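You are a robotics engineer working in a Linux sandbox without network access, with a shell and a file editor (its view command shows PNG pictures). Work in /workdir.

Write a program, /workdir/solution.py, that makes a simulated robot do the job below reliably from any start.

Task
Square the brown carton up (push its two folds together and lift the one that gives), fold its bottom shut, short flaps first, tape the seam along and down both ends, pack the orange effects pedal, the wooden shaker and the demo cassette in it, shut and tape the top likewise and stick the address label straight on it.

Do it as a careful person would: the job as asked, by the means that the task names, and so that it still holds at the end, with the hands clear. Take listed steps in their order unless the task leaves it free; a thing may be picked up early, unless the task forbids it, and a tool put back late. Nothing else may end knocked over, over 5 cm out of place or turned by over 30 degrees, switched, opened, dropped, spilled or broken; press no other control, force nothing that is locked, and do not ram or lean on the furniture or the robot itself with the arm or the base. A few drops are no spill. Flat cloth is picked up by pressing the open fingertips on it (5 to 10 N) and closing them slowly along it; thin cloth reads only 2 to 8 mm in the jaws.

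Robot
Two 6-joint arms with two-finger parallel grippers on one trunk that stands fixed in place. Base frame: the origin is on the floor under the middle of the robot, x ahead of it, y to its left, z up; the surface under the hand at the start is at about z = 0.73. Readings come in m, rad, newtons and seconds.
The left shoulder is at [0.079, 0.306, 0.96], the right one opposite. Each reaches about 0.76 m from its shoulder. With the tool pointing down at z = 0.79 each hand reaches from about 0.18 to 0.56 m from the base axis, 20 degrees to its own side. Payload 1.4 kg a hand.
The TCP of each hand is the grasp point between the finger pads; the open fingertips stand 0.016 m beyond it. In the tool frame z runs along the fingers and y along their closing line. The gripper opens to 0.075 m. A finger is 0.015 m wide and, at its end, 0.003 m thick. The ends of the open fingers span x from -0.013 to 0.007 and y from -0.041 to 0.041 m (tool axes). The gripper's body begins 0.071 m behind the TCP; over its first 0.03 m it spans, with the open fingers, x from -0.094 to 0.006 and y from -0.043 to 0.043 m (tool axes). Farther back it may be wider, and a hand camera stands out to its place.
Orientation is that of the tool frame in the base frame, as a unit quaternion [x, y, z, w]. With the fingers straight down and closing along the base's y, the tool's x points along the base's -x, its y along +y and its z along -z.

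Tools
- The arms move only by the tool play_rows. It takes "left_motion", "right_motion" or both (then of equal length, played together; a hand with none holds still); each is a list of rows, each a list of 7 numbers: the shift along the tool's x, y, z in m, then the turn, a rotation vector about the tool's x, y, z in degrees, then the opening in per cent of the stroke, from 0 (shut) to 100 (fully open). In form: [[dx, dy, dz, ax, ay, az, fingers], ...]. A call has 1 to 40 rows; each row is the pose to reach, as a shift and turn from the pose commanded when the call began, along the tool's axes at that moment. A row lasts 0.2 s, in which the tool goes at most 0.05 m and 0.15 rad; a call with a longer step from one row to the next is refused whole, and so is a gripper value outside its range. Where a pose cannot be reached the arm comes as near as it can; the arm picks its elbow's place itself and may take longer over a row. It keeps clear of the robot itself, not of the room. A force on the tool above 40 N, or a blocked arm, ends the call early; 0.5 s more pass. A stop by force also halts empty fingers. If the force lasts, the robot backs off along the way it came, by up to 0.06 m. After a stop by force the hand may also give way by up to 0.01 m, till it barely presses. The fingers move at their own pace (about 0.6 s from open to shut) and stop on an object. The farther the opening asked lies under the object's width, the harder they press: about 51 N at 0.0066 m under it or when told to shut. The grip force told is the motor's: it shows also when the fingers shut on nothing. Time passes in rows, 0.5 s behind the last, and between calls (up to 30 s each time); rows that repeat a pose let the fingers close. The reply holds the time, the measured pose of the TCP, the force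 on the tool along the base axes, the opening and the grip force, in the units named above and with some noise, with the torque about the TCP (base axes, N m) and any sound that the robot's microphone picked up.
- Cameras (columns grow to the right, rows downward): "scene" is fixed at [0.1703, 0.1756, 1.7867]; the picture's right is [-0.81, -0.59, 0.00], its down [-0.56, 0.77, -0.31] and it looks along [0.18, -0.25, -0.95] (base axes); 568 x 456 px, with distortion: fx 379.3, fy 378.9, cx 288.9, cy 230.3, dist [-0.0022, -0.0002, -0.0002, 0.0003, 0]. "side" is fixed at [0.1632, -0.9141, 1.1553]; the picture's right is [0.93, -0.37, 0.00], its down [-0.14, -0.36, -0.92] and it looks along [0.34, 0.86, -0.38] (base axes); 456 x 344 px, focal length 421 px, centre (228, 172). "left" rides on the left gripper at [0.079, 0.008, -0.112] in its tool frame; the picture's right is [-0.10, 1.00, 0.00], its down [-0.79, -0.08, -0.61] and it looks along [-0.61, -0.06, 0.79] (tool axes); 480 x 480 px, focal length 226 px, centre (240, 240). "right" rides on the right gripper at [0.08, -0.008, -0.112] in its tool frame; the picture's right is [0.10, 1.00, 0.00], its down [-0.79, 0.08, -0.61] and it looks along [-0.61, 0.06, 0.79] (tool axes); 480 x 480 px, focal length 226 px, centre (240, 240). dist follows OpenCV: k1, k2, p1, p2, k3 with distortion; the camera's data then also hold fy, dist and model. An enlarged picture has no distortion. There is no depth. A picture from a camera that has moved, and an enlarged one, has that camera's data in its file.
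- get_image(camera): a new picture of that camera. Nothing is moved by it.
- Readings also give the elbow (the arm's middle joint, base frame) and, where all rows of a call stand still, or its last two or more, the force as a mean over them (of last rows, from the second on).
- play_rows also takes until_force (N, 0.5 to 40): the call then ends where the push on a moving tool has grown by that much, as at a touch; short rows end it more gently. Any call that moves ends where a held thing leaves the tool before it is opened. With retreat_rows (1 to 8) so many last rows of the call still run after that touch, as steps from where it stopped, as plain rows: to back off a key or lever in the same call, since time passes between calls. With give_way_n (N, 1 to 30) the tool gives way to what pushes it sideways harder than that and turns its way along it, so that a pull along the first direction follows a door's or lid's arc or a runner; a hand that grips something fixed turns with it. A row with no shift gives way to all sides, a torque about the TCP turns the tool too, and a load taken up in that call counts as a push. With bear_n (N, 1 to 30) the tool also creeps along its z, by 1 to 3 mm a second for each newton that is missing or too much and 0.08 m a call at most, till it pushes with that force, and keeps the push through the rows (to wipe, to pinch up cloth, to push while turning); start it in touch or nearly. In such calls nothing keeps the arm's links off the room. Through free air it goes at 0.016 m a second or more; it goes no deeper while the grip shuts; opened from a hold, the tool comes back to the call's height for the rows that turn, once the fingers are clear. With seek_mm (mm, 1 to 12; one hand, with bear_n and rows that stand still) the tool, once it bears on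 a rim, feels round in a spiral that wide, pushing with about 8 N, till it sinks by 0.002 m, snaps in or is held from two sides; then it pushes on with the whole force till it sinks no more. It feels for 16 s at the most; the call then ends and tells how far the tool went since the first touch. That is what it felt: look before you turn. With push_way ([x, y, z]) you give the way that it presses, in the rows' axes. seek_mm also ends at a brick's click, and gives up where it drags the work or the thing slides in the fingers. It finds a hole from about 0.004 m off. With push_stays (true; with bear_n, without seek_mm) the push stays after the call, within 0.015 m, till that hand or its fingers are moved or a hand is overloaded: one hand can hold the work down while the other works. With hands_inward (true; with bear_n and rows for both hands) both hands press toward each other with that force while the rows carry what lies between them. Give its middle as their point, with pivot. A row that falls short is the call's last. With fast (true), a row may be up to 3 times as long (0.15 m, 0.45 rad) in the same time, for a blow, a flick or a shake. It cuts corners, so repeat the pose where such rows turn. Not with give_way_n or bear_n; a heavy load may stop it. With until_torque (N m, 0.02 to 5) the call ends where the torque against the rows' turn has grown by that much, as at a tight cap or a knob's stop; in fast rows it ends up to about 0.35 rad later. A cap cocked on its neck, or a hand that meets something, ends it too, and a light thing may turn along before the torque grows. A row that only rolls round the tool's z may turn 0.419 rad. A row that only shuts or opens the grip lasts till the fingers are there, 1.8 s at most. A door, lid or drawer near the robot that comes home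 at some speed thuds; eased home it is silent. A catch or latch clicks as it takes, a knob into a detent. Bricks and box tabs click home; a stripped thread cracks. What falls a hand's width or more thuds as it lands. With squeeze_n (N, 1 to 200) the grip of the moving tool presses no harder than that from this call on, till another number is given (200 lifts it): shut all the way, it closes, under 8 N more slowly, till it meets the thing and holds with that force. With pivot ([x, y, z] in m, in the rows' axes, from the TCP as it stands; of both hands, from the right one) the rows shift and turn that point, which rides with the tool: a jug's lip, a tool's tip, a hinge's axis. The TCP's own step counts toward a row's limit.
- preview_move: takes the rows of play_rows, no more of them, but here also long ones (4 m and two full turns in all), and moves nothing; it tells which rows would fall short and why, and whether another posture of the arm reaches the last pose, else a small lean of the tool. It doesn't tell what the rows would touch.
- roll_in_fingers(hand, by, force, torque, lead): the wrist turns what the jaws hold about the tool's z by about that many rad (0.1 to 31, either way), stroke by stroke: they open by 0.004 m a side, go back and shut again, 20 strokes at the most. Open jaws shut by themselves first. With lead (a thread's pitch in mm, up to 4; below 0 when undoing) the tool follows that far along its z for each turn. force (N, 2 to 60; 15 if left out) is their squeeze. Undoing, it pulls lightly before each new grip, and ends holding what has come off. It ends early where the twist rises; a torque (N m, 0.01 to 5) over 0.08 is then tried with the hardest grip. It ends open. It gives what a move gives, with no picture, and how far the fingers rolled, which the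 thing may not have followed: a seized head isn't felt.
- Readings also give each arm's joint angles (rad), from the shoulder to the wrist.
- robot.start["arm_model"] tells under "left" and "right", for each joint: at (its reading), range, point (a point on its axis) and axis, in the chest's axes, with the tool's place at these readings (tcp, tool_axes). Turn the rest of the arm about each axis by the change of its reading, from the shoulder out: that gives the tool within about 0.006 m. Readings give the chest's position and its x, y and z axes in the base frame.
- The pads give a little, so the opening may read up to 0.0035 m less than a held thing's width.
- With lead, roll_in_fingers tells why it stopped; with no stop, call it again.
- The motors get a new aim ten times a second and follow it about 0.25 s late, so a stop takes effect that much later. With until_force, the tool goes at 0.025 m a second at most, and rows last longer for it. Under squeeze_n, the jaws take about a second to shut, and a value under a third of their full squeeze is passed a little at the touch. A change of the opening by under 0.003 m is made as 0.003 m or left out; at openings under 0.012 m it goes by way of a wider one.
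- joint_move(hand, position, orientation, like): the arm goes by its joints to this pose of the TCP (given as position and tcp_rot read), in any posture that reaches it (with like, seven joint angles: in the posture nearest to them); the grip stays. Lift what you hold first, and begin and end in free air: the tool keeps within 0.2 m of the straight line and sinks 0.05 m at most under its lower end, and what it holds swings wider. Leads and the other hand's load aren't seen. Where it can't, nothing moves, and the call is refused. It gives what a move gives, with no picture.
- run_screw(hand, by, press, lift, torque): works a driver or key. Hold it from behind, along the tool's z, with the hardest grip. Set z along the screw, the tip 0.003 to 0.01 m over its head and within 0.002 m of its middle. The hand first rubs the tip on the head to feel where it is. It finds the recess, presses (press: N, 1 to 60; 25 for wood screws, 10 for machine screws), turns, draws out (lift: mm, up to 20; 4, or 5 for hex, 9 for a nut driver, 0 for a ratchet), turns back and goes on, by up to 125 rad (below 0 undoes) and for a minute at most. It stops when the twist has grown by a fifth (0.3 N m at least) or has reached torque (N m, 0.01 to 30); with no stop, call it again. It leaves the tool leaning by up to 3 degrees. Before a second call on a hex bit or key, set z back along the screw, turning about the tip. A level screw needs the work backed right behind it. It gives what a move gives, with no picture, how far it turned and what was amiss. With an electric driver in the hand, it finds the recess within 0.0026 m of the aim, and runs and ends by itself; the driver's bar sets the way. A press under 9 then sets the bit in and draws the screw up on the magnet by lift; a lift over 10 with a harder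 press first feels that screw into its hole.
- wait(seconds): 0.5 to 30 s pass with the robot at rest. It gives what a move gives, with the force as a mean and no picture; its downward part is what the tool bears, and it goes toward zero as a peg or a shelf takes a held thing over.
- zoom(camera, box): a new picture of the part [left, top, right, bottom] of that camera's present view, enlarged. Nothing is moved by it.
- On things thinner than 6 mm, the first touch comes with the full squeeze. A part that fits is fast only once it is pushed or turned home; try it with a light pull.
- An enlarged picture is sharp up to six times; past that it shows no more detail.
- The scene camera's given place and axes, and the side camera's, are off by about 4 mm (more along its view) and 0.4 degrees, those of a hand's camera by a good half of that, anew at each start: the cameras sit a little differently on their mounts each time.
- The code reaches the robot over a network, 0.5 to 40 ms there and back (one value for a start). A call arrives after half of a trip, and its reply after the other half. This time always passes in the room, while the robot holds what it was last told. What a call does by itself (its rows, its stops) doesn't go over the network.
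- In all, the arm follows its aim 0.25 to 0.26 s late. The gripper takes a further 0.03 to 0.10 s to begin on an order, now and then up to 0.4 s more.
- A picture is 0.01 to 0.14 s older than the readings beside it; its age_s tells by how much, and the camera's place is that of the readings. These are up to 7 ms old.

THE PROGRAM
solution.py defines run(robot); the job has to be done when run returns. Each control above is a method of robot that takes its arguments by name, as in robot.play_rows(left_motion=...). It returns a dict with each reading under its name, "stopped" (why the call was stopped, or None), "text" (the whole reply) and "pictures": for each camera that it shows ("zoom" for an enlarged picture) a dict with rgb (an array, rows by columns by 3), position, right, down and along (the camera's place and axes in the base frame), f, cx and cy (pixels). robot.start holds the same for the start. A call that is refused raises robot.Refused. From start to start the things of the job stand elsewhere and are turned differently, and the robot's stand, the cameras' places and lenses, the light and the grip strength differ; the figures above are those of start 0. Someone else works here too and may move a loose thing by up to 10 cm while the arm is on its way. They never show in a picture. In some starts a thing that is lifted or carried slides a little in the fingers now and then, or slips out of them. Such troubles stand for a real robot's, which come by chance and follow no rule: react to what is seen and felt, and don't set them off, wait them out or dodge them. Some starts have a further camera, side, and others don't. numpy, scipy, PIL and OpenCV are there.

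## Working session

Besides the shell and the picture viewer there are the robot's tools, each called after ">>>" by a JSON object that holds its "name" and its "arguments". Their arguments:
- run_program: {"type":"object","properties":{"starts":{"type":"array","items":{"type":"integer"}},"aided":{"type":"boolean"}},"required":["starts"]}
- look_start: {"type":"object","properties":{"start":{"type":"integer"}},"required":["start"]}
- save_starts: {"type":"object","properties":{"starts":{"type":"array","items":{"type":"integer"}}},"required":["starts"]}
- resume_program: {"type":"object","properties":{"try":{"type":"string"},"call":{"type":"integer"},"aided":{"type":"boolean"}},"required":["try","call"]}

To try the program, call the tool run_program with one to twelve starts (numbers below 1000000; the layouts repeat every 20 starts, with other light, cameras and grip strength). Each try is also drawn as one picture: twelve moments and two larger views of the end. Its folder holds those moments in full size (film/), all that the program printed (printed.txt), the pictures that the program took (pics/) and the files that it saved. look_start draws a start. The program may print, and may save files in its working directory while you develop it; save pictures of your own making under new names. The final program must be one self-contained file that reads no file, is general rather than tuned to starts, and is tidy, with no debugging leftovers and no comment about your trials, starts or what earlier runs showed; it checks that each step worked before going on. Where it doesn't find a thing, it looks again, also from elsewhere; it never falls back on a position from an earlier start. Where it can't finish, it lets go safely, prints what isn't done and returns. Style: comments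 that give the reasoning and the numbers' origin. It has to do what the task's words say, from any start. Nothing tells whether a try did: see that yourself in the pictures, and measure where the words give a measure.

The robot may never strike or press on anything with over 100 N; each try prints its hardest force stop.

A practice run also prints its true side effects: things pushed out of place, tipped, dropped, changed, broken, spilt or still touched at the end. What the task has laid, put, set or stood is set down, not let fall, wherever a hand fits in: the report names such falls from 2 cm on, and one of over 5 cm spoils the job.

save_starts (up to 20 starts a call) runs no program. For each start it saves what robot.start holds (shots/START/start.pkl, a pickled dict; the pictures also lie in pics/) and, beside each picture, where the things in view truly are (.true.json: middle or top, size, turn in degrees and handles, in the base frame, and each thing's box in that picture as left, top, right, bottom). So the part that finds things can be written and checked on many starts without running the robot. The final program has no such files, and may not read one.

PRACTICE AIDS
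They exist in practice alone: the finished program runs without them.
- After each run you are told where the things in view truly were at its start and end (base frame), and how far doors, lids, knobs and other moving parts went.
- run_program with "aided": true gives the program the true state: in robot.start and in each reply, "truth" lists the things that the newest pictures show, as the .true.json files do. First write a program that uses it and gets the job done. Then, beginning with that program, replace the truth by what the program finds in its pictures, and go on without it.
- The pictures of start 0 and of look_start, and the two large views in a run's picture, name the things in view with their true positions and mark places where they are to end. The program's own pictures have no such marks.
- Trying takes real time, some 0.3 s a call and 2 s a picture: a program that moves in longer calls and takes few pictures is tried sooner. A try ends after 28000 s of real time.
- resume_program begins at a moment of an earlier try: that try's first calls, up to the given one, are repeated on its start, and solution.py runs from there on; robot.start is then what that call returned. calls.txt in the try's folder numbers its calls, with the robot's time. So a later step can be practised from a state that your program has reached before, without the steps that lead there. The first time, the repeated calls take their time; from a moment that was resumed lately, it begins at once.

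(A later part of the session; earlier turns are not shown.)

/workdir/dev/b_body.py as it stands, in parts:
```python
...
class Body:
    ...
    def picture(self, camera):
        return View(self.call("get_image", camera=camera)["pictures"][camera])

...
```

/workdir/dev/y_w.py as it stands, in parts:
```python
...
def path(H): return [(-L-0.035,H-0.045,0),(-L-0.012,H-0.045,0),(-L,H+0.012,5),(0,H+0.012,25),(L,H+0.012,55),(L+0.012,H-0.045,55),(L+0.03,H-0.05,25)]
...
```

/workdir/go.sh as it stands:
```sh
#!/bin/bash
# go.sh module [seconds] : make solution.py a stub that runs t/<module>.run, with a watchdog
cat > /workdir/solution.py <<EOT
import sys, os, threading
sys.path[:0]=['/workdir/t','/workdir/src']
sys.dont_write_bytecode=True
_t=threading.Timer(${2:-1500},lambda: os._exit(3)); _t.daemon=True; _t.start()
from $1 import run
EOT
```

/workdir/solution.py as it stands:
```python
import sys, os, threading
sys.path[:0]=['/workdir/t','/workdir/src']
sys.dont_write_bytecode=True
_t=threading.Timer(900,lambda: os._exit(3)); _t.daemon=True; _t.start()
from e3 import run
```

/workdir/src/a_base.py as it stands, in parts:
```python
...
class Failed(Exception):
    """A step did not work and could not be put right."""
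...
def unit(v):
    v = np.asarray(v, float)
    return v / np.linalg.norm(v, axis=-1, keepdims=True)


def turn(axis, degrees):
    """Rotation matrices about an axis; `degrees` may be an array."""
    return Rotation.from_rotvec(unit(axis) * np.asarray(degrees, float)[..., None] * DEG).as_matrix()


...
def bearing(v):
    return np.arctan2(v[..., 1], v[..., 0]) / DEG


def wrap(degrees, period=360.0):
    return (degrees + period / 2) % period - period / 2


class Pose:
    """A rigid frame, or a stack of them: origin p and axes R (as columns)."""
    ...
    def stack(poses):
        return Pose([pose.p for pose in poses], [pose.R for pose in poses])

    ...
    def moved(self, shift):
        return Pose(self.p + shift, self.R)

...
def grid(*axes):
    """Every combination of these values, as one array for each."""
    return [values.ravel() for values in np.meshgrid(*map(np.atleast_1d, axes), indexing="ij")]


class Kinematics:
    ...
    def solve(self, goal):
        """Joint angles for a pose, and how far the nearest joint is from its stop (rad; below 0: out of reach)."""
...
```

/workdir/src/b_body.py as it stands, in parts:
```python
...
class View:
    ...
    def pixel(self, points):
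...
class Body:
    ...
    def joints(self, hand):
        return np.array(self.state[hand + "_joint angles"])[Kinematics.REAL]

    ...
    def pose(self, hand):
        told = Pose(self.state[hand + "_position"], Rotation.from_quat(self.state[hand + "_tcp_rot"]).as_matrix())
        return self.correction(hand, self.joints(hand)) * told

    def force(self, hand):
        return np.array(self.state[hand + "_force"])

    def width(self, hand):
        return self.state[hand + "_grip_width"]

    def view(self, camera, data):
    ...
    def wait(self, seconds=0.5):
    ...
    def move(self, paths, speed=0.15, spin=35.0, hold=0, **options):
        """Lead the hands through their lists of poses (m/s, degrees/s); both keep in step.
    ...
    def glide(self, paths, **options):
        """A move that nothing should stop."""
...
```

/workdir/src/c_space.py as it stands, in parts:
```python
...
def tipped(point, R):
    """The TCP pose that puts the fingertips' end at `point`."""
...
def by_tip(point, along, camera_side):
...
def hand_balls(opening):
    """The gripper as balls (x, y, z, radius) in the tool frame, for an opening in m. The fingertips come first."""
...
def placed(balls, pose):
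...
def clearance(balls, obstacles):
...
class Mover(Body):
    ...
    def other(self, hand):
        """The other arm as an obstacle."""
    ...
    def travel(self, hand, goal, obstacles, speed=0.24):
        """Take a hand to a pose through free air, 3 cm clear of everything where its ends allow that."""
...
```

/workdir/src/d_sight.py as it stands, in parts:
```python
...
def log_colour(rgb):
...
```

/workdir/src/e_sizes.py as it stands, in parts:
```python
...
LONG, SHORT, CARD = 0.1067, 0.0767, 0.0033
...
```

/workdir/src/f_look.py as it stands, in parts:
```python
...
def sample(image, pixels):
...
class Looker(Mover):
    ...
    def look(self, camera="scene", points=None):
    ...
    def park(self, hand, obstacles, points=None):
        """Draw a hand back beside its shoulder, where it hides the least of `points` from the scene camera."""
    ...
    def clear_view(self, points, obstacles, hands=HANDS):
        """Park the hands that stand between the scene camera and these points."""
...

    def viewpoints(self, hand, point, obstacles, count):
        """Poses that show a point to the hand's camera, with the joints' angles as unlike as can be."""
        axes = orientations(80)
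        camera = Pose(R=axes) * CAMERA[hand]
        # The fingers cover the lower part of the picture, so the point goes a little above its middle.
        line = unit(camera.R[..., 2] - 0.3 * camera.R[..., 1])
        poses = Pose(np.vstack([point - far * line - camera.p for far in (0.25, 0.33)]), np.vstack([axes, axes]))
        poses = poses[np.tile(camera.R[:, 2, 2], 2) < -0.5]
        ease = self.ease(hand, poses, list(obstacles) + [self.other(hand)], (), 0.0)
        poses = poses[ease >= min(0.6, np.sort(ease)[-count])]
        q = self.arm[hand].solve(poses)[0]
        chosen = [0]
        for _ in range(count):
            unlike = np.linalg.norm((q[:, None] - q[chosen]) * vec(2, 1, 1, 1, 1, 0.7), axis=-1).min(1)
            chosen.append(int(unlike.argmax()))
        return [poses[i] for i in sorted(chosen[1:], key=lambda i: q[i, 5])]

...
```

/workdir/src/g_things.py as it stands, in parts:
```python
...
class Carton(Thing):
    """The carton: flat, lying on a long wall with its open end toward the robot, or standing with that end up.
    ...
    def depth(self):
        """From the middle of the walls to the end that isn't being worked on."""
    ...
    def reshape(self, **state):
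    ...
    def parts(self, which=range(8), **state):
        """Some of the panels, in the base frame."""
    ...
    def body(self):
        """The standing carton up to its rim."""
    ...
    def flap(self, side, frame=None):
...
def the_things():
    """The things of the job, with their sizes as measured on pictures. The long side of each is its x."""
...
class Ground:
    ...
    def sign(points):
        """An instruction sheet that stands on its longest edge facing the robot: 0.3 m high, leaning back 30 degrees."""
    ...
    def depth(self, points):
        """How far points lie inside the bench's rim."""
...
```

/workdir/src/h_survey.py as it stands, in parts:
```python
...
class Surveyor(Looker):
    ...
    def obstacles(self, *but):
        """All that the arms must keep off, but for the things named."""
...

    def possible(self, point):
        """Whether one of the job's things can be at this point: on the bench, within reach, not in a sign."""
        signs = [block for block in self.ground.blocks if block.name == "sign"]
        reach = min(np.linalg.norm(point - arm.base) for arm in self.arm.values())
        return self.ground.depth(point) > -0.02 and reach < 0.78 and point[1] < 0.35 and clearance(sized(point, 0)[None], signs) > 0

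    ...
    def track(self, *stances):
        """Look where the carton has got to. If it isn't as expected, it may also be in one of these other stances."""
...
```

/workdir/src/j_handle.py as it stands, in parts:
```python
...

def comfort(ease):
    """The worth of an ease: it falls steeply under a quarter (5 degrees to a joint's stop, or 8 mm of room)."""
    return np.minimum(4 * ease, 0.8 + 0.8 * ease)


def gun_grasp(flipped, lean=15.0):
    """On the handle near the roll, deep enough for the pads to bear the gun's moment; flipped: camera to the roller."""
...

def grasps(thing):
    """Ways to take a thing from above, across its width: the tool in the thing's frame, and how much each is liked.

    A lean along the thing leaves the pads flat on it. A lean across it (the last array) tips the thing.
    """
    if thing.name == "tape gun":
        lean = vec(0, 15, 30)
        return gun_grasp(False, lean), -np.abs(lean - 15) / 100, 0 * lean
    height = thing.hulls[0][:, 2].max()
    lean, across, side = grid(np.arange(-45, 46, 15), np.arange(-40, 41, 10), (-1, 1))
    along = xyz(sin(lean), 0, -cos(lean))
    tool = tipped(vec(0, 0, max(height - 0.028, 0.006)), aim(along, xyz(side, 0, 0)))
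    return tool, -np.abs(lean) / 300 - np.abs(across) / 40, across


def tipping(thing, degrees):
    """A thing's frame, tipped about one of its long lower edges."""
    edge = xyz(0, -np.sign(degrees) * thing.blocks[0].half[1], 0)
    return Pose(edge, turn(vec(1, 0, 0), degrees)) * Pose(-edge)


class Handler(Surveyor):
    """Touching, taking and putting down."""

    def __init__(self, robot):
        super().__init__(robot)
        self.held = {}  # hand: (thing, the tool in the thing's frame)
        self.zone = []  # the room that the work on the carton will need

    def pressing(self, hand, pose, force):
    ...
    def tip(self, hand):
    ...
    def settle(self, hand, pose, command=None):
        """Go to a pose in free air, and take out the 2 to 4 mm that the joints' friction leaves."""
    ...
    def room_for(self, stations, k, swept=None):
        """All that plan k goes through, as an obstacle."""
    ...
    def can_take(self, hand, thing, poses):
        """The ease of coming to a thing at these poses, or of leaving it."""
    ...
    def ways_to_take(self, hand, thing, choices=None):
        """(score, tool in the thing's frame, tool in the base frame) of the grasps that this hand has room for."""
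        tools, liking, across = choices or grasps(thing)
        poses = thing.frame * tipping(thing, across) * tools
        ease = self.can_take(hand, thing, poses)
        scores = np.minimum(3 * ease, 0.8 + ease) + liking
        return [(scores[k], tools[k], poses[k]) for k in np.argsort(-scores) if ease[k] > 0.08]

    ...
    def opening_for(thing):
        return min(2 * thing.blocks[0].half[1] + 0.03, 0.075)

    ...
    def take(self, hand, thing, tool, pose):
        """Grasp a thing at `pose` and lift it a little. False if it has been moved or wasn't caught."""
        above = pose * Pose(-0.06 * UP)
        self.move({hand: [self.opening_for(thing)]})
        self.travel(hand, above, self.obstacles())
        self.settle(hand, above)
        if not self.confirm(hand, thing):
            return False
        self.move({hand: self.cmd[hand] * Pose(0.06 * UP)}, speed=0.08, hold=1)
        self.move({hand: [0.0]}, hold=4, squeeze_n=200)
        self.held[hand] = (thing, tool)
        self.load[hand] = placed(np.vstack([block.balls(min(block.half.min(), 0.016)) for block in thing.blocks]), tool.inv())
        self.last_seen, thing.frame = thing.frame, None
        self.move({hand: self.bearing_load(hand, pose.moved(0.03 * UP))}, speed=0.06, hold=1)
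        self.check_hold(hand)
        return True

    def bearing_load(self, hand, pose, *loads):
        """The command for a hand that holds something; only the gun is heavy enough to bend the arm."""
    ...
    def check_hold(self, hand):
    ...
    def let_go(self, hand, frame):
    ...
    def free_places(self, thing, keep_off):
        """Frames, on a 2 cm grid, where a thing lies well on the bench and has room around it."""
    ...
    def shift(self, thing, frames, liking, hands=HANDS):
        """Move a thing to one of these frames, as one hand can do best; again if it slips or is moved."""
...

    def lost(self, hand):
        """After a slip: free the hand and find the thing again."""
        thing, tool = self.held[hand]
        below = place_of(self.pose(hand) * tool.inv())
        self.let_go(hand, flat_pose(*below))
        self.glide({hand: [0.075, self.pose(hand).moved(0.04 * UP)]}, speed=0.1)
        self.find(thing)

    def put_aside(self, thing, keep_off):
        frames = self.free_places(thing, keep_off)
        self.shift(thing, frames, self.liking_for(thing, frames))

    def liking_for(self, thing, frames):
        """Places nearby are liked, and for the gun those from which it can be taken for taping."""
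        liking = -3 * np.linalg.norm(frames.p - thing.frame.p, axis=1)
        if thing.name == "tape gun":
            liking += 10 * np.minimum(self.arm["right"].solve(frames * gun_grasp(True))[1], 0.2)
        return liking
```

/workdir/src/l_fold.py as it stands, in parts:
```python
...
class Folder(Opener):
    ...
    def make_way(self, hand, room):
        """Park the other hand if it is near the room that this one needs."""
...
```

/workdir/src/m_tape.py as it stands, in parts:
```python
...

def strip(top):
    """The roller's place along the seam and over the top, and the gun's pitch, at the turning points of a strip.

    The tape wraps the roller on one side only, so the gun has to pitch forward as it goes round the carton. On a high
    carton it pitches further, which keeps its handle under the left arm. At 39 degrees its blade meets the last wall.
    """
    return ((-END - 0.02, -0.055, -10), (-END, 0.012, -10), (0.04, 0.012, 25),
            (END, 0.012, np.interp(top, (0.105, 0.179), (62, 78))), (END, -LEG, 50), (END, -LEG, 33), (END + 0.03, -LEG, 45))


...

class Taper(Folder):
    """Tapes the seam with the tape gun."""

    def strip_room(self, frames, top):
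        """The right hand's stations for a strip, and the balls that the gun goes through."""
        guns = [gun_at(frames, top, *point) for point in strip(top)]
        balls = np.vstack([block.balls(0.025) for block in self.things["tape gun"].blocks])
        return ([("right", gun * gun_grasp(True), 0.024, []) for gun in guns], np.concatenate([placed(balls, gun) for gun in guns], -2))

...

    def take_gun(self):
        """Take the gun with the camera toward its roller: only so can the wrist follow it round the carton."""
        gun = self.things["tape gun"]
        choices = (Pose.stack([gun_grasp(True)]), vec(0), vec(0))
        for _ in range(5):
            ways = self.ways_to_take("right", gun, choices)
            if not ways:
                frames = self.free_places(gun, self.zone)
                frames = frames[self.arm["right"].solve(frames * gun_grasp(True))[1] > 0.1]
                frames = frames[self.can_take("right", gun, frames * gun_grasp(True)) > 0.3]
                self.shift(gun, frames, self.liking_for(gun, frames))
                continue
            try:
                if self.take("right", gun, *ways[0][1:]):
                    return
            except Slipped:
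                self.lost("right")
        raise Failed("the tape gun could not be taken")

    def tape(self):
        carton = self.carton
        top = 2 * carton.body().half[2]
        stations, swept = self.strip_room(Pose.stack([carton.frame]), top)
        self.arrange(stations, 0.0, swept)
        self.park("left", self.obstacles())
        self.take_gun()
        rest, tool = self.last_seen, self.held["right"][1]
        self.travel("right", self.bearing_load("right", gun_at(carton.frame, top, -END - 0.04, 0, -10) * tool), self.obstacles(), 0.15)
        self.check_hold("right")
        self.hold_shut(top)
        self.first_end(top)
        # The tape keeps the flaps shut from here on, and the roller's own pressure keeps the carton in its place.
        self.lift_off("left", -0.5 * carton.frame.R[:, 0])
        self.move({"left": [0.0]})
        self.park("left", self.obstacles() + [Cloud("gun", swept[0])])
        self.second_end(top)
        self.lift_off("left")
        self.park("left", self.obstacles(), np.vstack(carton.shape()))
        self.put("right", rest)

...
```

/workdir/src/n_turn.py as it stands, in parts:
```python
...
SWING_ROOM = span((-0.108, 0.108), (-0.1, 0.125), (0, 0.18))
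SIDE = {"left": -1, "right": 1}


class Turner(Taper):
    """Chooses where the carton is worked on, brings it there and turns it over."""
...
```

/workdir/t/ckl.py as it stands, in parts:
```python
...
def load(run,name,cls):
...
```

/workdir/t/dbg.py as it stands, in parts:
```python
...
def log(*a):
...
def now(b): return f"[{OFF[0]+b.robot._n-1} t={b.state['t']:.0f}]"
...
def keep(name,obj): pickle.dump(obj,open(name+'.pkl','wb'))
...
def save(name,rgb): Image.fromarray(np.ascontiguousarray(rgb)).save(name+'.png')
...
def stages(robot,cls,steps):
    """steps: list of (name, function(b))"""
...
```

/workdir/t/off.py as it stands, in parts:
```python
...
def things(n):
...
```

```bash
cd /workdir; grep "shift\|confirm\|arrange\|drag\|places" runs/078_start5/log.txt | cut -c1-150; sed -n '184,230p' src/a_base.py; sed -n '1,/def stand_up/p' src/k_open.py
```

```text
places [  0.432  -0.178 -73.328] [-6.74 -6.74]
places [  0.44  -0.16 -58.  ] [1.11 0.44]
arrange 12 1.0 1.6 [1.0, 1.0, 1.0, 1.0]
drag [  0.4322  -0.1779 -73.3276] [  0.44  -0.16 -58.  ] 3 -1 0
places [  0.437  -0.162 -58.281] [1.12 1.12]
places [  0.44  -0.16 -58.  ] [1.11 0.44]
arrange 0 0.52 1.21 [1.0, 1.0, 1.0, 0.52, 1.0, 1.0, 1.0]
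shift tape gun right 4.96 [ 0.5227 -0.4676  9.287 ] [ 0.52 -0.48 45.  ]
confirm tape gun 0.84 [ 6.5 -3.4 -0.3]
confirm tape gun 0.99 [ 4.7 -0.8 -0.6]
arrange 0 0.64 1.31 [1.0, 1.0, 1.0, 1.0, 0.64, 1.0]
places [  0.46  -0.16 -50.  ] [1.43 1.21]
arrange 47 1.0 1.6 [1.0, 1.0, 1.0, 1.0, 1.0, 1.0]
    def solve(self, goal):
        """Joint angles for a pose, and how far the nearest joint is from its stop (rad; below 0: out of reach)."""
        goal = self.mount.inv() * goal
        w = goal(self.wrist) - self.base
        radius = np.hypot(w[..., 0], w[..., 1])
        out, side = heading(bearing(w)), heading(bearing(w) + 90)
        x, z = goal.R[..., 0], goal.R[..., 2]
        pitch = np.arctan2(dot(z, out), z[..., 2]) % (2 * np.pi)
        r, h = radius - self.offset - self.link * np.sin(pitch), w[..., 2] - self.link * np.cos(pitch)
        reach = np.hypot(r, h)
        cosine = (reach ** 2 - self.upper ** 2 - self.fore ** 2) / (2 * self.upper * self.fore)
        bend = np.arccos(np.clip(cosine, -1, 1))
        shoulder = np.arctan2(r, h) - np.arctan2(self.fore * np.sin(bend), self.upper + self.fore * np.cos(bend))
        elbow = bend - self.crank
        normal = out * np.cos(pitch)[..., None] - UP * np.sin(pitch)[..., None]
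        q = np.stack([self.mirror * bearing(w) * DEG, shoulder, elbow, pitch - shoulder - elbow,
                      np.arccos(np.clip(self.mirror * dot(z, side), -1, 1)),
                      self.mirror * np.arctan2(dot(np.cross(normal, x), z), dot(normal, x))], -1) - self.offsets
        # A stretched elbow counts as a stop too: 0.3 rad of bend is 6 mm short of full reach.
        stretch = np.where(cosine < 1, bend - 0.3, -0.3 - 5 * (reach - self.upper - self.fore))
        return q, np.minimum(np.minimum(q - self.low, self.high - q).min(-1), stretch)

    def pushing(self, pose, *loads):
        """The command that leaves the soft joints at `pose` while they exert each (force, point) of `loads`."""
        q = self.solve(pose)[0]
        reached, points, axes = self.chain(q)
        torque = sum(dot(np.cross(axes, at[..., None, :] - points), force[..., None, :]) for force, at in loads)
        return self.chain(q + torque / self.STIFFNESS)[0] * reached.inv() * pose

    def strength(self, pose):
        """How hard the fingers can press down at a pose: the robot takes an arm that lags by 0.1 m for blocked."""
        return 0.92 / np.linalg.norm(self.pushing(pose, (-10 * UP, pose.p)).p - pose.p, axis=-1)
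from j_handle import *

OVERFOLD = 137  # the corners give up to 135 degrees, and from there spring back to about 85


class Opener(Handler):
    """Squares the carton up and stands it on end."""

    def square(self):
        """Open the flat carton to a tube; a harder squeeze is tried if it stays flat."""
        for squeeze in (16, 16, 20, 20, 24):
            self.track()
            if self.spread(squeeze):
                self.track("flat")
                if self.carton.stance == "lying":
                    return
        raise Failed("the carton does not open")

    def spread(self, squeeze):
        """Push the two folds together, lift the right one and swing it over. False if the carton stays flat."""
        carton = self.carton
        # A plan: where along the folds (on the walls: a fingertip would wedge in the slots between the flaps), and how far the tube is slid before it is swung over, so that its left wall
        # has room to swing out and its mouth lies clear of the robot.
        at, slide, ahead = grid((-0.022, 0.004, 0.03), (0.0, 0.03, 0.06, 0.09), (-0.04, 0.0, 0.04, 0.08))
        home, away, u = carton.frame, carton.frame * Pose(xyz(slide, ahead, 0)), carton.frame.R[:, 0]

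        # A hand's style: its lean outward (1 is 45 degrees), its lean forward, and its camera's side.
        def pusher(frame, at, style, out=0.0, up=0.0):
            return frame * by_tip(xyz(-0.108 - out, at, up), xyz(style[0], style[1], -1), xyz(0, style[2], 0))

        def lifter(frame, at, style, angle, out=0.0, up=0.0):
            slope = style[0] + (0.7 - style[0]) * min(angle / 60, 1)
            return frame * by_tip(xyz(0.105 + out + 0.15 * cos(angle), at, up + 0.15 * sin(angle)),
                                  xyz(-slope, style[1], -1), xyz(0, style[2], 0))

        def stations(hand, k, style):
            if hand == "left":
                poses = [pusher(home, at[k], style, 0.006, 0.003), pusher(away[k], at[k], style, 0, 0.01)]
            else:
                poses = [lifter(home, at[k], style, 0, 0.015, 0.004)] + [lifter(away[k], at[k], style, a) for a in (90, OVERFOLD)]
            return [(hand, pose, 0.006, []) for pose in poses]

        styles = np.array(grid((1.0, 0.7), (-0.5, -0.1, 0.3, 0.6, 0.9, 1.3), (-1, 1)))
        fancy = -(1 - styles[0]) - 0.3 * np.abs(styles[1] - 0.45) - 0.15 * (styles[2] > 0)
        chosen = {h: self.styles_for(lambda k, i: stations(h, k, styles[:, i]), len(at), fancy) for h in HANDS}
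        lying = copy.copy(carton)
        lying.stance = "lying"
        tube = np.vstack([panel.balls(0.012) for shear in (100, OVERFOLD) for panel in lying.panels(shear)[::4]]
                         + [panel.balls(0.012) for panel in lying.panels(80)[1::4]])
        k = self.arrange([station for h in HANDS for station in stations(h, slice(None), styles[:, chosen[h]])],
                         fancy[chosen["left"]] + fancy[chosen["right"]] - 5 * np.abs(at - 0.004) - 1.5 * np.hypot(slide, ahead)
                         + 15 * np.minimum(away(0, -RIM - FLAP, 0)[:, 0] - 0.22, 0)
                         + 15 * np.minimum(self.ground.depth(away.p) - 0.09, 0), placed(tube, away))
        log("spread", at[k], styles[:, chosen["left"][k]], styles[:, chosen["right"][k]], slide[k], ahead[k])  #D
        away = away[k]

        def left(frame, *offsets):
            return pusher(frame, at[k], styles[:, chosen["left"][k]], *offsets)

        def right(frame, *offsets):
            return lifter(frame, at[k], styles[:, chosen["right"][k]], *offsets)

        def touch_down(hand, pose, outward):
            """Land beside a fold, and close to it: a leaning fingertip that is slid along the bench digs in."""
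            for _ in range(3):
                self.settle(hand, pose.moved(0.014 * UP))
                height = self.land(hand, pose)
                if height < 0.004:
                    break
                pose = pose.moved(0.006 * outward)
            log("landed", hand, round(height, 4), np.round(home.inv()(self.tip(hand)), 3))  #D
            return height

        # The right fingers stand 6 mm apart: the lower is a skid, the upper seats in the groove between the layers.
        self.move({"left": [0.0], "right": [0.006]})
        self.travel("left", left(home, 0.003, 0.04), self.obstacles())
        self.travel("right", right(home, 0, 0.01, 0.04), self.obstacles())
        if not self.confirm("right", carton):
            return False
        low = 0.003 + touch_down("left", left(home, 0.003, 0.003), -u)
        skid = 0.004 + touch_down("right", right(home, 0, 0.01, 0.004), u)

        def push(force, angle, pose, down=0.0, frame=home, rise=0.0):
            way = u * cos(0.42 * angle) + UP * sin(0.42 * angle)  # from the one fingertip to the other
            hold_down = 0.0 if rise else 0.5 + 0.2 * force
            self.move({"left": self.pressing("left", left(frame, 0, low + rise), force * u - hold_down * UP),
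                       "right": self.pressing("right", pose.moved(rise * UP), -force * way - down * UP)},
                      speed=0.04, spin=15, hold=2)
            log(now(self), "push", force, angle, np.round(home.inv()(self.tip("left")), 3), np.round(home.inv()(self.tip("right")), 3))  #D
            return np.linalg.norm(self.tip("left") - self.tip("right"))

        push(4, 0, right(home, 0, 0.003, skid), 0.5)
        flat = push(10, 0, right(home, 0, 0.003, skid), 1)
        push(squeeze - 3, 0, right(home, 0, 0.003, skid + 0.008), -0.5)
        for angle, share in ((8, 1), (15, 1), (25, 0.8), (40, 0.6)):
            apart = push(share * squeeze, angle, right(home, angle, 0, skid - 0.003))
        peek(self, "40") #D
        # Open to 40 degrees, the folds are 21 mm nearer. Else it has only been tilted, or a finger has slid over its fold.
        if not 0.01 < flat - apart < 0.035 or self.tip("left")[2] > BENCH + 0.015:
            push(5, 20, right(home, 20, 0, skid))
            push(0, 0, right(home, 0, 0.003, skid + 0.005))
            self.glide({"left": left(home, 0.03, 0.05), "right": right(home, 0, 0.03, 0.05)})
            return False
        for angle, force in ((60, 6), (80, 4.5), (92, 4)):
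            push(force, angle, right(home, angle, 0, skid - 0.003))
        if slide[k] or ahead[k]:
            for frame in (home, away):
                push(4, 92, right(frame, 92), 0, frame, 0.006)
        push(2.5, 102, right(away, 102), 5, away)
        peek(self, "104") #D

        def swing(angle, down, sideways=0.0):
            self.move({"right": self.pressing("right", right(away, angle, 0.002, 0.003), -sideways * u - down * UP)}, speed=0.04, hold=2)
            log(now(self), "push", down, angle, np.round(away.inv()(self.tip("right")), 3), np.round(self.force("right") @ home.R, 1))  #D

        # Past the upright and pressed down at its top edge, the tube stays put without the left hand.
        swing(106, 7, 1.5)
        carton.frame = away
        carton.reshape(stance="lying", shear=OVERFOLD)
        self.glide({"left": [left(away, 0.017, 0.02), left(away, 0.06, 0.1)]})
        self.park("left", self.obstacles(carton), carton.solid()[0].corners())
        for angle, down in ((115, 7), (127, 5), (OVERFOLD, 5)):
            swing(angle, down, 0.3)
        peek(self, "over") #D
        for angle, down in ((120, 1), (105, 0), (88, 0)):
            swing(angle, down)
        self.move({"right": self.cmd["right"].moved(0.05 * u + 0.05 * UP)}, speed=0.05)
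        carton.reshape(shear=85)
        return True

    def stand_up(self, goals, liking):
```

```bash
cd /workdir; cat > t/q3.py <<'E'
import sys; sys.path[:0]=['/workdir/t','/workdir/src']
from off import *
np.set_printoptions(precision=1,suppress=True,linewidth=200)
c=Carton(); c.reshape(stance='standing',sealed=True,shear=90.); c.frame=Pose()
P=c.parts()
B=hand_balls(0.052)
B=np.vstack([B]+[[(x,0,-0.127,0.010)] for x in (0.01,0.03,0.05)])
for a in (-10,-5,0,5,10):
  for v in (-0.05,-0.045,-0.04,-0.035,-0.03,-0.025,-0.02):
    out=[]
    for z in (0.044,0.048,0.052,0.056,0.06):
        T=by_tip(vec(0.036,v,z),vec(0,-sin(a),-cos(a)),vec(0,-1,0))
        g=[clearance(placed(B,T),[P[6],P[2]]),min(clearance(placed(B,T.moved(dz*UP)),[P[7],P[3]]) for dz in (0,0.03))]
        out.append(g[0])
    print(a,v,np.array(out)*1000,'far %.1f'%(g[1]*1000))
E
python3 t/q3.py | awk '$NF>2 && $NF<22'
```

```text
Traceback (most recent call last):
  File "/workdir/t/q3.py", line 4, in <module>
    c=Carton(); c.reshape(stance='standing',sealed=True,shear=90.); c.frame=Pose()
      ^^^^^^
NameError: name 'Carton' is not defined
```

```bash
cd /workdir; sed -i 's/^from off import \*/from off import *\nfrom g_things import */' t/q3.py; python3 t/q3.py | awk '$NF>2 && $NF<22'; cat t/off.py | head -40
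```

```text
-10 -0.025 [-8.9 -5.4 -1.5  2.5  6.5] far 20.5
-10 -0.02 [-9.2 -5.5 -1.5  2.2  5.9] far 15.5
-5 -0.03 [-4.6 -1.2  2.5  6.3 10.2] far 17.5
-5 -0.025 [-6.2 -2.2  1.8  5.8  9.8] far 12.5
-5 -0.02 [-5.3 -2.   1.6  5.5  9.3] far 7.5
0 -0.04 [-2.   2.   5.9  9.9 13.9] far 19.1
0 -0.035 [-2.1  1.9  5.9  9.9 13.9] far 14.1
0 -0.03 [-2.   2.   5.9  9.9 13.9] far 9.1
0 -0.025 [-2.1  1.9  5.9  9.9 13.9] far 4.1
5 -0.05 [ 0.8  4.8  8.8 12.8 16.8] far 18.4
5 -0.045 [ 1.1  5.   9.  12.9 16.9] far 13.4
5 -0.04 [ 1.7  5.7  9.7 13.7 17.7] far 8.4
5 -0.035 [ 2.   5.9  9.8 13.8 17.8] far 3.4
10 -0.05 [ 4.4  8.4 12.4 16.4 18.7] far 8.4
10 -0.045 [ 5.4  9.2 13.1 17.  20.9] far 3.4
import sys, pickle, json, glob, time, os
sys.path.insert(0,'/workdir/src'); sys.dont_write_bytecode=True
from f_look import *
from PIL import Image
np.set_printoptions(precision=4,suppress=True,linewidth=200)
class Fake:
    def __init__(s,n): s.start=n if isinstance(n,dict) else pickle.load(open(f'/workdir/shots/{n}/start.pkl','rb'))
def things(n):
    T={}
    for f in glob.glob(f'/workdir/shots/{n%20}/pics/*.true.json'):
        for t in json.load(open(f))['things']: T[t['name']]=t
    return T
def setq(b,qs,w=0.075):
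    for h in HANDS:
        q=np.zeros(7); q[Kinematics.REAL]=qs[h]; b.state[h+'_joint angles']=q; P=b.read[h].chain(qs[h])[0]
        b.state[h+'_position']=P.p; b.state[h+'_tcp_rot']=Rotation.from_matrix(P.R).as_quat(); b.state[h+'_grip_width']=w
def drawn(view,hulls,im=None,col=(255,0,255)):
    im=view.rgb.copy() if im is None else im
    for h in hulls: cv2.polylines(im,[cv2.convexHull((view.pixel(h)*16).round().astype(np.int32))],True,col,1,cv2.LINE_AA,4)
    return im
def sheet(ims,cols,w,name='a'):
    ims=[cv2.resize(i,(w,int(w*i.shape[0]/i.shape[1])),interpolation=cv2.INTER_AREA) for i in ims]
    rows=[]
    for k in range(0,len(ims),cols):
        r=ims[k:k+cols]; H=max(i.shape[0] for i in r)
        rows.append(np.hstack([np.pad(i,((0,H-i.shape[0]),(0,0),(0,0))) for i in r]+[np.zeros((H,w,3),np.uint8)]*(cols-len(r))))
    Image.fromarray(np.vstack(rows)).save(f'/workdir/v/{name}.png')
```

```bash
cd /workdir; python3 - <<'E'
s=open('src/j_handle.py').read()
s=s.replace('''    def lost(self, hand):''','''    def fetch(self, thing, choices):
        """Take a thing in the right hand by one of these grasps; where it lies ill for that, it is first laid elsewhere."""
        for _ in range(5):
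            ways = self.ways_to_take("right", thing, choices)
            if not ways:
                frames = self.free_places(thing, self.zone if thing.name == "tape gun" else [])
                ease = self.handiness(thing, frames, choices)
                self.shift(thing, frames[ease > 0.3], (ease + self.nearness(thing, frames))[ease > 0.3])
                continue
            try:
                if self.take("right", thing, *ways[0][1:]):
                    return
            except Slipped:
                self.lost("right")
        raise Failed(f"the {thing.name} could not be taken")

    def handiness(self, thing, frames, choices):
        """For each frame: the ease with which the right hand could take a thing there by an upright one of these grasps."""
        tools, _, across = choices
        best = np.full(len(frames.p), -1.0)
        for k in np.flatnonzero(across == 0):
            reach = np.flatnonzero(self.arm["right"].solve(frames * tools[k])[1] > 0.1)
            if len(reach):
                best[reach] = np.maximum(best[reach], self.can_take("right", thing, frames[reach] * tools[k]))
        return best

    def lost(self, hand):''')
a=s.index("    def put_aside")
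s=s[:a]+'''    def put_aside(self, thing, keep_off):
        """Lay a thing out of the way: nearby, and best where it can be taken for its use."""
        frames = self.free_places(thing, keep_off)
        self.shift(thing, frames, self.nearness(thing, frames) + np.clip(3 * self.handiness(thing, frames, uses(thing)), 0, 1.5))

    @staticmethod
    def nearness(thing, frames):
        return -3 * np.linalg.norm(frames.p - thing.frame.p, axis=1)
'''
s=s.replace('''def tipping(thing, degrees):''','''def uses(thing):
    """The grasps in which the right hand can use the gun or pack a thing, in the form that `grasps` has."""
    if thing.name == "tape gun":
        # Only with its camera toward the roller can the wrist follow the gun round the carton.
        return Pose.stack([gun_grasp(True)]), vec(0), vec(0)
    _, floor, bite = STOWAGE[thing.name]
    length, level = 2 * thing.blocks[0].half[0], thing.hulls[0][:, 2].max() - bite
    # The hand can't reach the carton's floor. So a low thing is held by one end, at a slant that lets the other touch it.
    lean = STOW_LEAN - np.arcsin(np.clip((STOW_TIP[2] - level - floor) / (length - 0.019), 0, 1)) / DEG
    side, across = grid((-1, 1), np.arange(-40, 41, 10))
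    tool = tipped(xyz(side * (length / 2 - 0.019), 0, level), aim(xyz(side * sin(lean), 0, -cos(lean)), xyz(side, 0, 0)))
    return tool, -np.abs(across) / 40, across


def tipping(thing, degrees):''')
s=s.replace('''

def comfort(ease):''','''
# The things go across the carton, near its middle, where the short flaps don't sweep: the low ones on the bottom flaps and
# the cassette upright between them. For each: its place along the carton, the floor's height there, the grasp's depth.
STOWAGE = {"effects pedal": (0.037, 0.0073, 0.016), "shaker": (-0.036, 0.0073, 0.019), "cassette": (0.0, 0.0033, 0.0243)}
# The deepest the fingertips get: the camera's bracket is then 6 mm over the near flap, the gripper 9 mm from the far one.
STOW_TIP, STOW_LEAN = vec(0, -0.04, 0.049), 5.0


def comfort(ease):''',1)
open('src/j_handle.py','w').write(s)

s=open('src/m_tape.py').read()
a=s.index("    def take_gun"); b=s.index("    def tape(self)")
s=s[:a]+s[b:]
s=s.replace("        self.take_gun()\n","        self.fetch(self.things[\"tape gun\"], uses(self.things[\"tape gun\"]))\n")
s=s.replace('''    def tape(self):
        carton''','''    def seal(self):
        """Tape the seam, and once more if there are bare places."""
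        for _ in range(3):
            self.tape()
            self.track()
            if self.taped():
                return
        raise Failed("the tape does not cover the seam")

    def taped(self):
        """Whether there is tape on the whole seam, and 45 mm down both ends."""
        frame, top = self.carton.frame, 2 * self.carton.body().half[2]
        across = xyz(0, vec(-0.012, 0.012, -0.042, 0.042), 0)  # two points on the tape, two beside it
        seam = frame((xyz(np.linspace(-0.097, 0.097, 17), 0, top)[:, None] + across).reshape(-1, 3))
        self.clear_view(seam, self.obstacles())
        bare = bare_places(self.look("scene", seam), seam)
        for hand, side in SIDE.items():
            leg = frame((xyz(side * (LONG + CARD / 2), 0, top - vec(0.015, 0.025, 0.035, 0.045))[:, None] + across).reshape(-1, 3))
            self.face(hand, leg.mean(0), side * frame.R[:, 0])
            bare += bare_places(self.look(hand), leg)
            self.park(hand, self.obstacles(), seam)
        return bare == 0

    def tape(self):
        carton''')
s=s.replace('''class Taper(Folder):''','''def bare_places(picture, points):
    """How many places lack tape; for each there are two points on the strip and two beside it."""
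    pixels, (tint, light) = picture.view.pixel(points), log_colour(picture.view.rgb)
    step = vec(*TINTS["tape"]) - TINTS["card"]
    redder, lighter = (sample(image, pixels).reshape(-1, 4) for image in (tint @ step / (step @ step), light))
    seen = sample(picture.hidden * 1.0, pixels).reshape(-1, 4).max(1) == 0
    log("tape", np.round(redder[:, :2].mean(1) - redder[:, 2:].mean(1), 1), np.round(lighter[:, :2].mean(1) - lighter[:, 2:].mean(1), 1), seen * 1)  #D
    # Tape goes 0.7 of that step, or shines where it mirrors a lamp; bare card differs by under 0.05 in both.
    contrast = np.maximum(*(np.abs(values[:, :2].mean(1) - values[:, 2:].mean(1)) / least for values, least in ((redder, 0.2), (lighter, 0.12))))
    return int((seen & (contrast < 1)).sum())


class Taper(Folder):''')
s=s.replace('''

def strip(top):''','''SIDE = {"left": -1, "right": 1}


def strip(top):''',1)
open('src/m_tape.py','w').write(s)
s=open('src/n_turn.py').read()
s=s.replace('''SIDE = {"left": -1, "right": 1}\n''','')
open('src/n_turn.py','w').write(s)

s=open('src/f_look.py').read()
s=s.replace('''    def viewpoints(self, hand, point, obstacles, count):
        """Poses that show a point to the hand's camera, with the joints' angles as unlike as can be."""
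''','''    def showing(self, hand, point, obstacles):
        """Poses that show a point to the hand's camera, and their ease."""
''')
s=s.replace('''        ease = self.ease(hand, poses, list(obstacles) + [self.other(hand)], (), 0.0)
        poses = poses[ease >= min(0.6''','''        return poses, self.ease(hand, poses, list(obstacles) + [self.other(hand)], (), 0.0)

    def viewpoints(self, hand, point, obstacles, count):
        """Some of those poses, with the joints' angles as unlike as can be."""
        poses, ease = self.showing(hand, point, obstacles)
        poses = poses[ease >= min(0.6''')
open('src/f_look.py','w').write(s)
s=open('src/h_survey.py').read()
s=s.replace('''    def possible(self, point):''','''    def face(self, hand, point, normal):
        """Show a point to the hand's camera, as nearly from along `normal` as there is room for."""
        self.move({hand: [0.0]})
        poses, ease = self.showing(hand, point, self.obstacles())
        way = np.linalg.norm(self.arm[hand].solve(poses)[0] - self.joints(hand), axis=1)
        score = np.minimum(4 * ease, 2) + 2 * unit((poses * CAMERA[hand]).p - point) @ normal - 0.1 * way
        self.travel(hand, poses[int(score.argmax())], self.obstacles())
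        self.wait()

    def possible(self, point):''')
open('src/h_survey.py','w').write(s)
E
cat > src/o_pack.py <<'E'
from n_turn import *


def stowing(frame, along, height, lean):
    """The right hand in or over the open carton, with its camera over the near flap."""
    return frame * by_tip(xyz(along, STOW_TIP[1] + 0.0005 * (STOW_LEAN - lean), height), xyz(0, -sin(lean), -cos(lean)), vec(0, -1, 0))


class Packer(Turner):
    """Packs the three things."""

    def pack(self, thing):
        for _ in range(3):
            self.fetch(thing, uses(thing))
            try:
                return self.stow(thing)
            except Slipped:
                self.lost("right")
        raise Failed(f"the {thing.name} keeps slipping out of the hand")

    def stow(self, thing):
        """Lower what the right hand holds into the carton."""
        carton, along = self.carton, STOWAGE[thing.name][0]
        # High up the wrist can't hold the tool upright, so it leans away from the robot there.
        leans = np.arange(-5, -41, -5)
        hanging = placed(self.load["right"], stowing(Pose(), 0, 0, leans))
        heights = carton.blocks[0].half[2] * 2 + 0.015 - (hanging[..., 2] - hanging[..., 3]).min(-1)
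        ease = self.ease("right", stowing(carton.frame, along, heights, leans), self.obstacles(carton))
        k = int((np.minimum(ease, 0.6) + leans / 200).argmax())
        way = [stowing(carton.frame, along, height, np.interp(height, (0.1, heights[k]), (STOW_LEAN, leans[k])))
               for height in np.linspace(heights[k], STOW_TIP[2] + 0.008, 6)]
        log("stow", thing.name, leans[k], round(heights[k], 3), np.round(ease[k], 2), np.round(self.arm["right"].solve(Pose.stack(way))[1], 2))  #D
        self.make_way("right", self.room_for([("right", Pose.stack([pose]), 0.05, []) for pose in way[::2]], 0))
        self.travel("right", self.bearing_load("right", way[0]), self.obstacles(), speed=0.15)
        self.check_hold("right")
        self.glide({"right": [self.bearing_load("right", pose) for pose in way[1:-1]]}, speed=0.07)
        self.settle("right", way[-1], self.bearing_load("right", way[-1]))
        for _ in range(2):
            high = self.tip("right")[2] - BENCH - STOW_TIP[2]
            if high > 0.001:
                self.move({"right": self.cmd["right"].moved(-min(high, 0.008) * UP)}, speed=0.04, hold=1)
        self.check_hold("right")
        log("release", np.round(1000 * carton.frame.inv()(self.tip("right"))), self.force("right"), self.width("right"))  #D
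        self.move({"right": [self.width("right") + 0.009]}, hold=3)
        self.let_go("right", None)
        self.glide({"right": way[::-1]}, speed=0.1)
E
cat > t/r5.py <<'E'
from r3 import *
from o_pack import *
class Dev(Packer):
    def __init__(s,r): super().__init__(r); B[0]=s
def inside(b,tag):
    c=b.carton
    b.face('right',c.frame(0,-0.01,0.02),UP); p=b.look('right'); save('in_'+tag,p.view.rgb); keep('in_'+tag,(p,c.frame,b.state.get('truth')))
    log('camera',c.frame.inv()(p.view.pose.p))
    for t in b.state['truth']:
        if any(k in t['name'] for k in ('pedal','shaker','cassette')): log('   ',t['name'],np.round(1000*c.frame.inv()(np.array(t['centre']))),round(wrap(t['yaw']-bearing(c.frame.R[:,0]),180)),t['tilt'])
def pk(name):
    def f(b): b.pack(b.things[name]); inside(b,name[:3]); b.track()
    return f
STEPS=STEPS+[('pedal',pk('effects pedal')),('shaker',pk('shaker')),('cassette',pk('cassette'))]
def run(robot): stages(robot,Dev,STEPS)
E
cat > t/p11.py <<'E'
import sys; sys.path[:0]=['/workdir/t','/workdir/src']
from ckl import *
from o_pack import *
b=load('078','stand2',Packer)
for n in STOWAGE:
    t=time.time()
    try: b.pack(b.things[n])
    except Failed as e: print('FAILED',e)
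    print(n,time.time()-t)
E
timeout 300 python3 t/p11.py
```

```text
stow effects pedal -10 0.219 0.81 [0.28 0.32 0.35 0.37 0.42 0.52]
release [ 37. -39.  49.] [ 0.4 -1.   0. ] 0.022
effects pedal 0.15459418296813965
stow shaker -5 0.224 0.58 [0.2  0.27 0.34 0.4  0.47 0.57]
release [-36. -40.  49.] [ 0.4 -1.   0. ] 0.022
shaker 0.15800023078918457
shift cassette right 0.58 [ 0.6626 -0.159  92.6631] [ 0.4 -0.4 75. ]
stow cassette -10 0.243 0.61 [0.21 0.28 0.33 0.38 0.43 0.55]
release [  0. -39.  49.] [ 0.4 -1.   0. ] 0.022
cassette 0.6577959060668945
```

```bash
cd /workdir; python3 - <<'E'
s=open('src/j_handle.py').read()
a=s.index("def grasps(thing):"); b=s.index("class Handler")
s=s[:a]+'''def pinches(thing, along, bite, lean, side, across):
    """Grasps from above across a thing's width: the tool in its frame once held and when coming to it, and the liking.

    A lean along the thing leaves the pads flat on it. With a lean across it, which reaches farther, the one pad meets
    the upper edge and the other fingertip the face below; shutting then tips the thing.
    """
    width, height = 2 * thing.blocks[0].half[1], thing.hulls[0][:, 2].max()
    slant, way = np.abs(across), np.sign(across)
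    lowest = height - 0.004 - 0.012 * sin(slant)  # under the top, for the lower fingertip when still open
    bite = np.minimum(bite, lowest * cos(slant) - width * sin(slant))
    held = tipped(xyz(along, 0, height - bite), aim(xyz(side * sin(lean), 0, -cos(lean)), xyz(side, 0, 0)))
    edge, gap = xyz(0, way * width / 2, height), (width + bite * sin(slant)) / cos(slant)
    coming = Pose(edge, turn(vec(1, 0, 0), across)) * Pose(xyz(0, -way * (gap - width) / 2, 0) - edge) * held
    keep = (bite > 0.008) & (gap < 0.05)
    return held[keep], coming[keep], -slant[keep] / 40


def grasps(thing):
    """The ways to take a thing in order to lay it elsewhere, in the form that `pinches` gives."""
    if thing.name == "tape gun":
        tools = gun_grasp(False, vec(15, 0, 30))
        return tools, tools, vec(0, -0.15, -0.15)
    return pinches(thing, 0.0, 0.025, *grid((0, -15, 15, -30, 30, -45, 45), (-1, 1), np.arange(-40, 41, 10)))


def uses(thing):
    """The grasps in which the right hand can work with the gun or pack a thing."""
    if thing.name == "tape gun":
        # Only with its camera toward the roller can the wrist follow the gun round the carton.
        tools = Pose.stack([gun_grasp(True)])
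        return tools, tools, vec(0)
    _, floor, bite = STOWAGE[thing.name]
    length, height = 2 * thing.blocks[0].half[0], thing.hulls[0][:, 2].max()
    # The hand can't reach the carton's floor. So a low thing is held by one end, at a slant that lets the other touch it.
    lean = STOW_LEAN - np.arcsin(np.clip((STOW_TIP[2] + bite - height - floor) / (length - 0.019), 0, 1)) / DEG
    side, across = grid((-1, 1), np.arange(-30, 31, 10) if thing.name == "cassette" else [0])
    return pinches(thing, side * (length / 2 - 0.019), bite, lean, side, across)


'''+s[b:]
s=s.replace('''        tools, liking, across = choices or grasps(thing)
        poses = thing.frame * tipping(thing, across) * tools
''','''        tools, coming, liking = choices or grasps(thing)
        poses = thing.frame * coming
''')
s=s.replace('''        return min(2 * thing.blocks[0].half[1] + 0.03, 0.075)''','''        return 0.054 if thing.name == "tape gun" else 0.068''')
s=s.replace('''        tools, _, across = choices
''','''        tools, _, liking = choices
''').replace("np.flatnonzero(across == 0)","np.flatnonzero(liking == 0)")
s=s.replace('''        self.check_hold(hand)
        return True
''','''        self.check_hold(hand)
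        log(now(self), "taken", thing.name, hand, self.width(hand), np.round(thing.blocks and self.last_seen.inv().R @ pose.R[:, 2], 2))  #D
        return True
''')
open('src/j_handle.py','w').write(s)
E
cat > t/q4.py <<'E'
import sys; sys.path[:0]=['/workdir/t','/workdir/src']
from off import *
from j_handle import *
T=the_things()
np.set_printoptions(precision=1)
for n in STOWAGE:
    held,com,lik=uses(T[n]) if n=='cassette' else grasps(T[n])
    print(n,len(lik))
    for k in range(min(7,len(lik))):
        P=com[k]; print(lik[k], P.R[:,2]*100, 1000*P(0,0.034,TIP),1000*P(0,-0.034,TIP), 1000*held[k](0,0,TIP))
E
python3 t/q4.py; timeout 300 python3 t/p11.py
```

```text
effects pedal 42
-0.25 [  0.  -17.4 -98.5] [ 0. 32.  4.] [  0.  -35.   15.8] [ 0.   0.  13.4]
0.0 [   0.    0. -100.] [ 0. 34.  6.] [  0. -34.   6.] [0. 0. 6.]
-0.25 [  0.   17.4 -98.5] [ 0.  35.  15.8] [  0. -32.   4.] [ 0.   0.  13.4]
-0.25 [  0.  -17.4 -98.5] [  0.  -35.   15.8] [ 0. 32.  4.] [ 0.   0.  13.4]
0.0 [   0.    0. -100.] [  0. -34.   6.] [ 0. 34.  6.] [0. 0. 6.]
-0.25 [  0.   17.4 -98.5] [  0. -32.   4.] [ 0.  35.  15.8] [ 0.   0.  13.4]
-0.25 [ 25.9 -16.8 -95.1] [ 0. 32.  4.] [  0.  -35.   15.8] [ 0.   0.  13.4]
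shaker 70
-0.5 [  0.  -34.2 -94. ] [ 0.  29.6  3.9] [  0.  -34.3  27.1] [ 0.   0.  22.1]
-0.25 [  0.  -17.4 -98.5] [ 0.  31.5  3.7] [  0.  -35.5  15.5] [ 0.   0.  12.8]
0.0 [   0.    0. -100.] [ 0. 34. 11.] [  0. -34.  11.] [ 0.  0. 11.]
-0.25 [  0.   17.4 -98.5] [ 0.  35.5 15.5] [  0.  -31.5   3.7] [ 0.   0.  12.8]
-0.5 [  0.   34.2 -94. ] [ 0.  34.3 27.1] [  0.  -29.6   3.9] [ 0.   0.  22.1]
-0.5 [  0.  -34.2 -94. ] [  0.  -34.3  27.1] [ 0.  29.6  3.9] [ 0.   0.  22.1]
-0.25 [  0.  -17.4 -98.5] [  0.  -35.5  15.5] [ 0.  31.5  3.7] [ 0.   0.  12.8]
cassette 14
-0.75 [ -8.7 -49.8 -86.3] [-35.5  23.4  23.5] [-35.5 -35.5  57.5] [-35.5   0.   45.7]
-0.5 [ -8.7 -34.1 -93.6] [-35.5  27.8  30.9] [-35.5 -36.1  54.2] [-35.5   0.   45.7]
-0.25 [ -8.7 -17.3 -98.1] [-35.5  31.4  38.3] [-35.5 -35.6  50.1] [-35.5   0.   45.7]
0.0 [ -8.7   0.  -99.6] [-35.5  34.   45.7] [-35.5 -34.   45.7] [-35.5   0.   45.7]
-0.25 [ -8.7  17.3 -98.1] [-35.5  35.6  50.1] [-35.5 -31.4  38.3] [-35.5   0.   45.7]
-0.5 [ -8.7  34.1 -93.6] [-35.5  36.1  54.2] [-35.5 -27.8  30.9] [-35.5   0.   45.7]
-0.75 [ -8.7  49.8 -86.3] [-35.5  35.5  57.5] [-35.5 -23.4  23.5] [-35.5   0.   45.7]
 taken effects pedal right 0.022 [ 0.28  0.   -0.96]
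stow effects pedal -10 0.219 0.81 [0.28 0.32 0.35 0.37 0.42 0.52]
release [ 37. -39.  49.] [ 0.4 -1.   0. ] 0.022
effects pedal 0.17151570320129395
shift shaker left 3.79 [  0.4636   0.1487 157.9518] [ 0.4   0.12 60.  ]
 taken shaker left 0.022 [-0.5   0.   -0.87]
 taken shaker right 0.022 [ 0.22  0.   -0.98]
stow shaker -5 0.224 0.58 [0.2  0.27 0.34 0.4  0.47 0.57]
release [-36. -39.  49.] [ 0.4 -1.   0. ] 0.022
shaker 1.0892868041992188
shift cassette right 1.76 [ 0.6626 -0.159  92.6631] [ 0.4 -0.4 60. ]
 taken cassette right 0.022 [ 0.5  -0.43 -0.75]
 taken cassette right 0.022 [-0.09  0.   -1.  ]
stow cassette -10 0.243 0.61 [0.21 0.28 0.33 0.38 0.43 0.55]
release [  0. -39.  49.] [ 0.4 -1.   0. ] 0.022
cassette 1.0160295963287354
```

```bash
cd /workdir; ./go.sh r5 1200
```

```text
(no output)
```

>>> {"name": "resume_program", "arguments": {"try": "078_start5", "call": 339, "aided": true}}

```text
start 5: the program ran to its end; ended at 567 s after 41 calls; force stops 0; side effects: none; picture: runs/083_start5/film.png
truly, at the start (base frame, m): brown carton middle [0.475, -0.085, 0.732], turned -90.0 degrees; orange effects pedal middle [0.336, 0.144, 0.749], turned 178.0 degrees; brown carton inside top [0.43, -0.085, 0.808], turned -90.0 degrees; wooden shaker middle [0.465, 0.149, 0.748], turned -112.0 degrees; demo cassette middle [0.665, -0.16, 0.765], turned -88.0 degrees; address label middle [0.6, 0.155, 0.805], turned -90.0 degrees; woofer middle [0.415, 0.465, 0.759], turned -90.0 degrees; brass thumb nut middle [0.395, 0.563, 0.737], turned -90.0 degrees; brown carton front bottom flap middle [0.386, -0.085, 0.732], turned to 0.0 degrees (shut 90.0, open 0.0); brown carton left bottom flap middle [0.39, -0.055, 0.738], turned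 to 0.0 degrees (shut 90.0, open 0.0); brown carton back bottom flap middle [0.386, -0.235, 0.741], turned to 0.0 degrees (shut 90.0, open 0.0); woofer ring middle [0.415, 0.345, 0.735], turned -90.0 degrees; brown carton right bottom flap middle [0.39, -0.265, 0.734], turned to -0.0 degrees (shut 90.0, open 0.0); brown carton left wall middle [0.475, -0.055, 0.738], turned to 2.0 degrees (shut 90.0, open 0.0); brown carton back wall middle [0.475, -0.235, 0.741], turned to 178.0 degrees (shut 90.0, open 0.0); brown carton right wall middle [0.475, -0.265, 0.734], turned to 2.0 degrees (shut 90.0, open 0.0)
truly, at the end (base frame, m): brown carton middle [0.472, -0.07, 0.856], turned -56.0 degrees; orange effects pedal middle [0.336, 0.144, 0.749], turned 178.0 degrees; brown carton inside top [0.536, -0.028, 0.901], turned -56.0 degrees; wooden shaker middle [0.465, 0.149, 0.748], turned -112.0 degrees; demo cassette middle [0.665, -0.16, 0.765], turned -88.0 degrees; address label middle [0.6, 0.155, 0.805], turned -90.0 degrees; brown carton left top flap middle [0.478, 0.06, 0.772], turned to -0.0 degrees (shut 90.0, open 0.0); brown carton front top flap middle [0.471, -0.071, 0.768], turned to -1.3 degrees (shut 90.0, open 0.0); brown carton left wall middle [0.478, 0.06, 0.856], turned to 88.5 degrees (shut 90.0, open 0.0); woofer ring middle [0.415, 0.345, 0.735], turned -90.0 degrees; brown carton left bottom flap middle [0.498, 0.027, 0.903], turned to 89.8 degrees (shut 90.0, open 0.0); woofer middle [0.415, 0.465, 0.759], turned -90.0 degrees; brown carton front bottom flap middle [0.504, -0.049, 0.907], turned to 89.7 degrees (shut 90.0, open 0.0); brown carton back top flap middle [0.601, 0.011, 0.768], turned to 1.3 degrees (shut 90.0, open 0.0); grey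 baffle middle [0.59, 0.338, 0.741], turned 0.0 degrees; brown carton back bottom flap middle [0.57, -0.009, 0.907], turned to 90.1 degrees (shut 90.0, open 0.0)
truly, parts that move: brown carton front bottom flap turns from 90 (shut) to 0 (open) degrees: 0 at the start, 0 to 90.3 on the way, 89.7 at the end; brown carton left bottom flap turns from 90 (shut) to 0 (open) degrees: 0 at the start, 0 to 90.1 on the way, 89.8 at the end; brown carton back bottom flap turns from 90 (shut) to 0 (open) degrees: 0 at the start, 0 to 90.3 on the way, 90.1 at the end; brown carton right bottom flap turns from 90 (shut) to 0 (open) degrees: -0 at the start, -0 to 90.1 on the way, 89.8 at the end; brown carton left wall turns from 90 (shut) to 0 (open) degrees: 2 at the start, 2 to 88.5 on the way, 88.5 at the end; brown carton back wall turns from 90 (shut) to 0 (open) degrees: 178 at the start, 91.5 to 178 on the way, 91.5 at the end; brown carton right wall turns from 90 (shut) to 0 (open) degrees: 2 at the start, 2 to 88.5 on the way, 88.5 at the end; brown carton front top flap turns from 90 (shut) to 0 (open) degrees: 1.7 at the start, -5.2 to 1.7 on the way, -1.3 at the end
```

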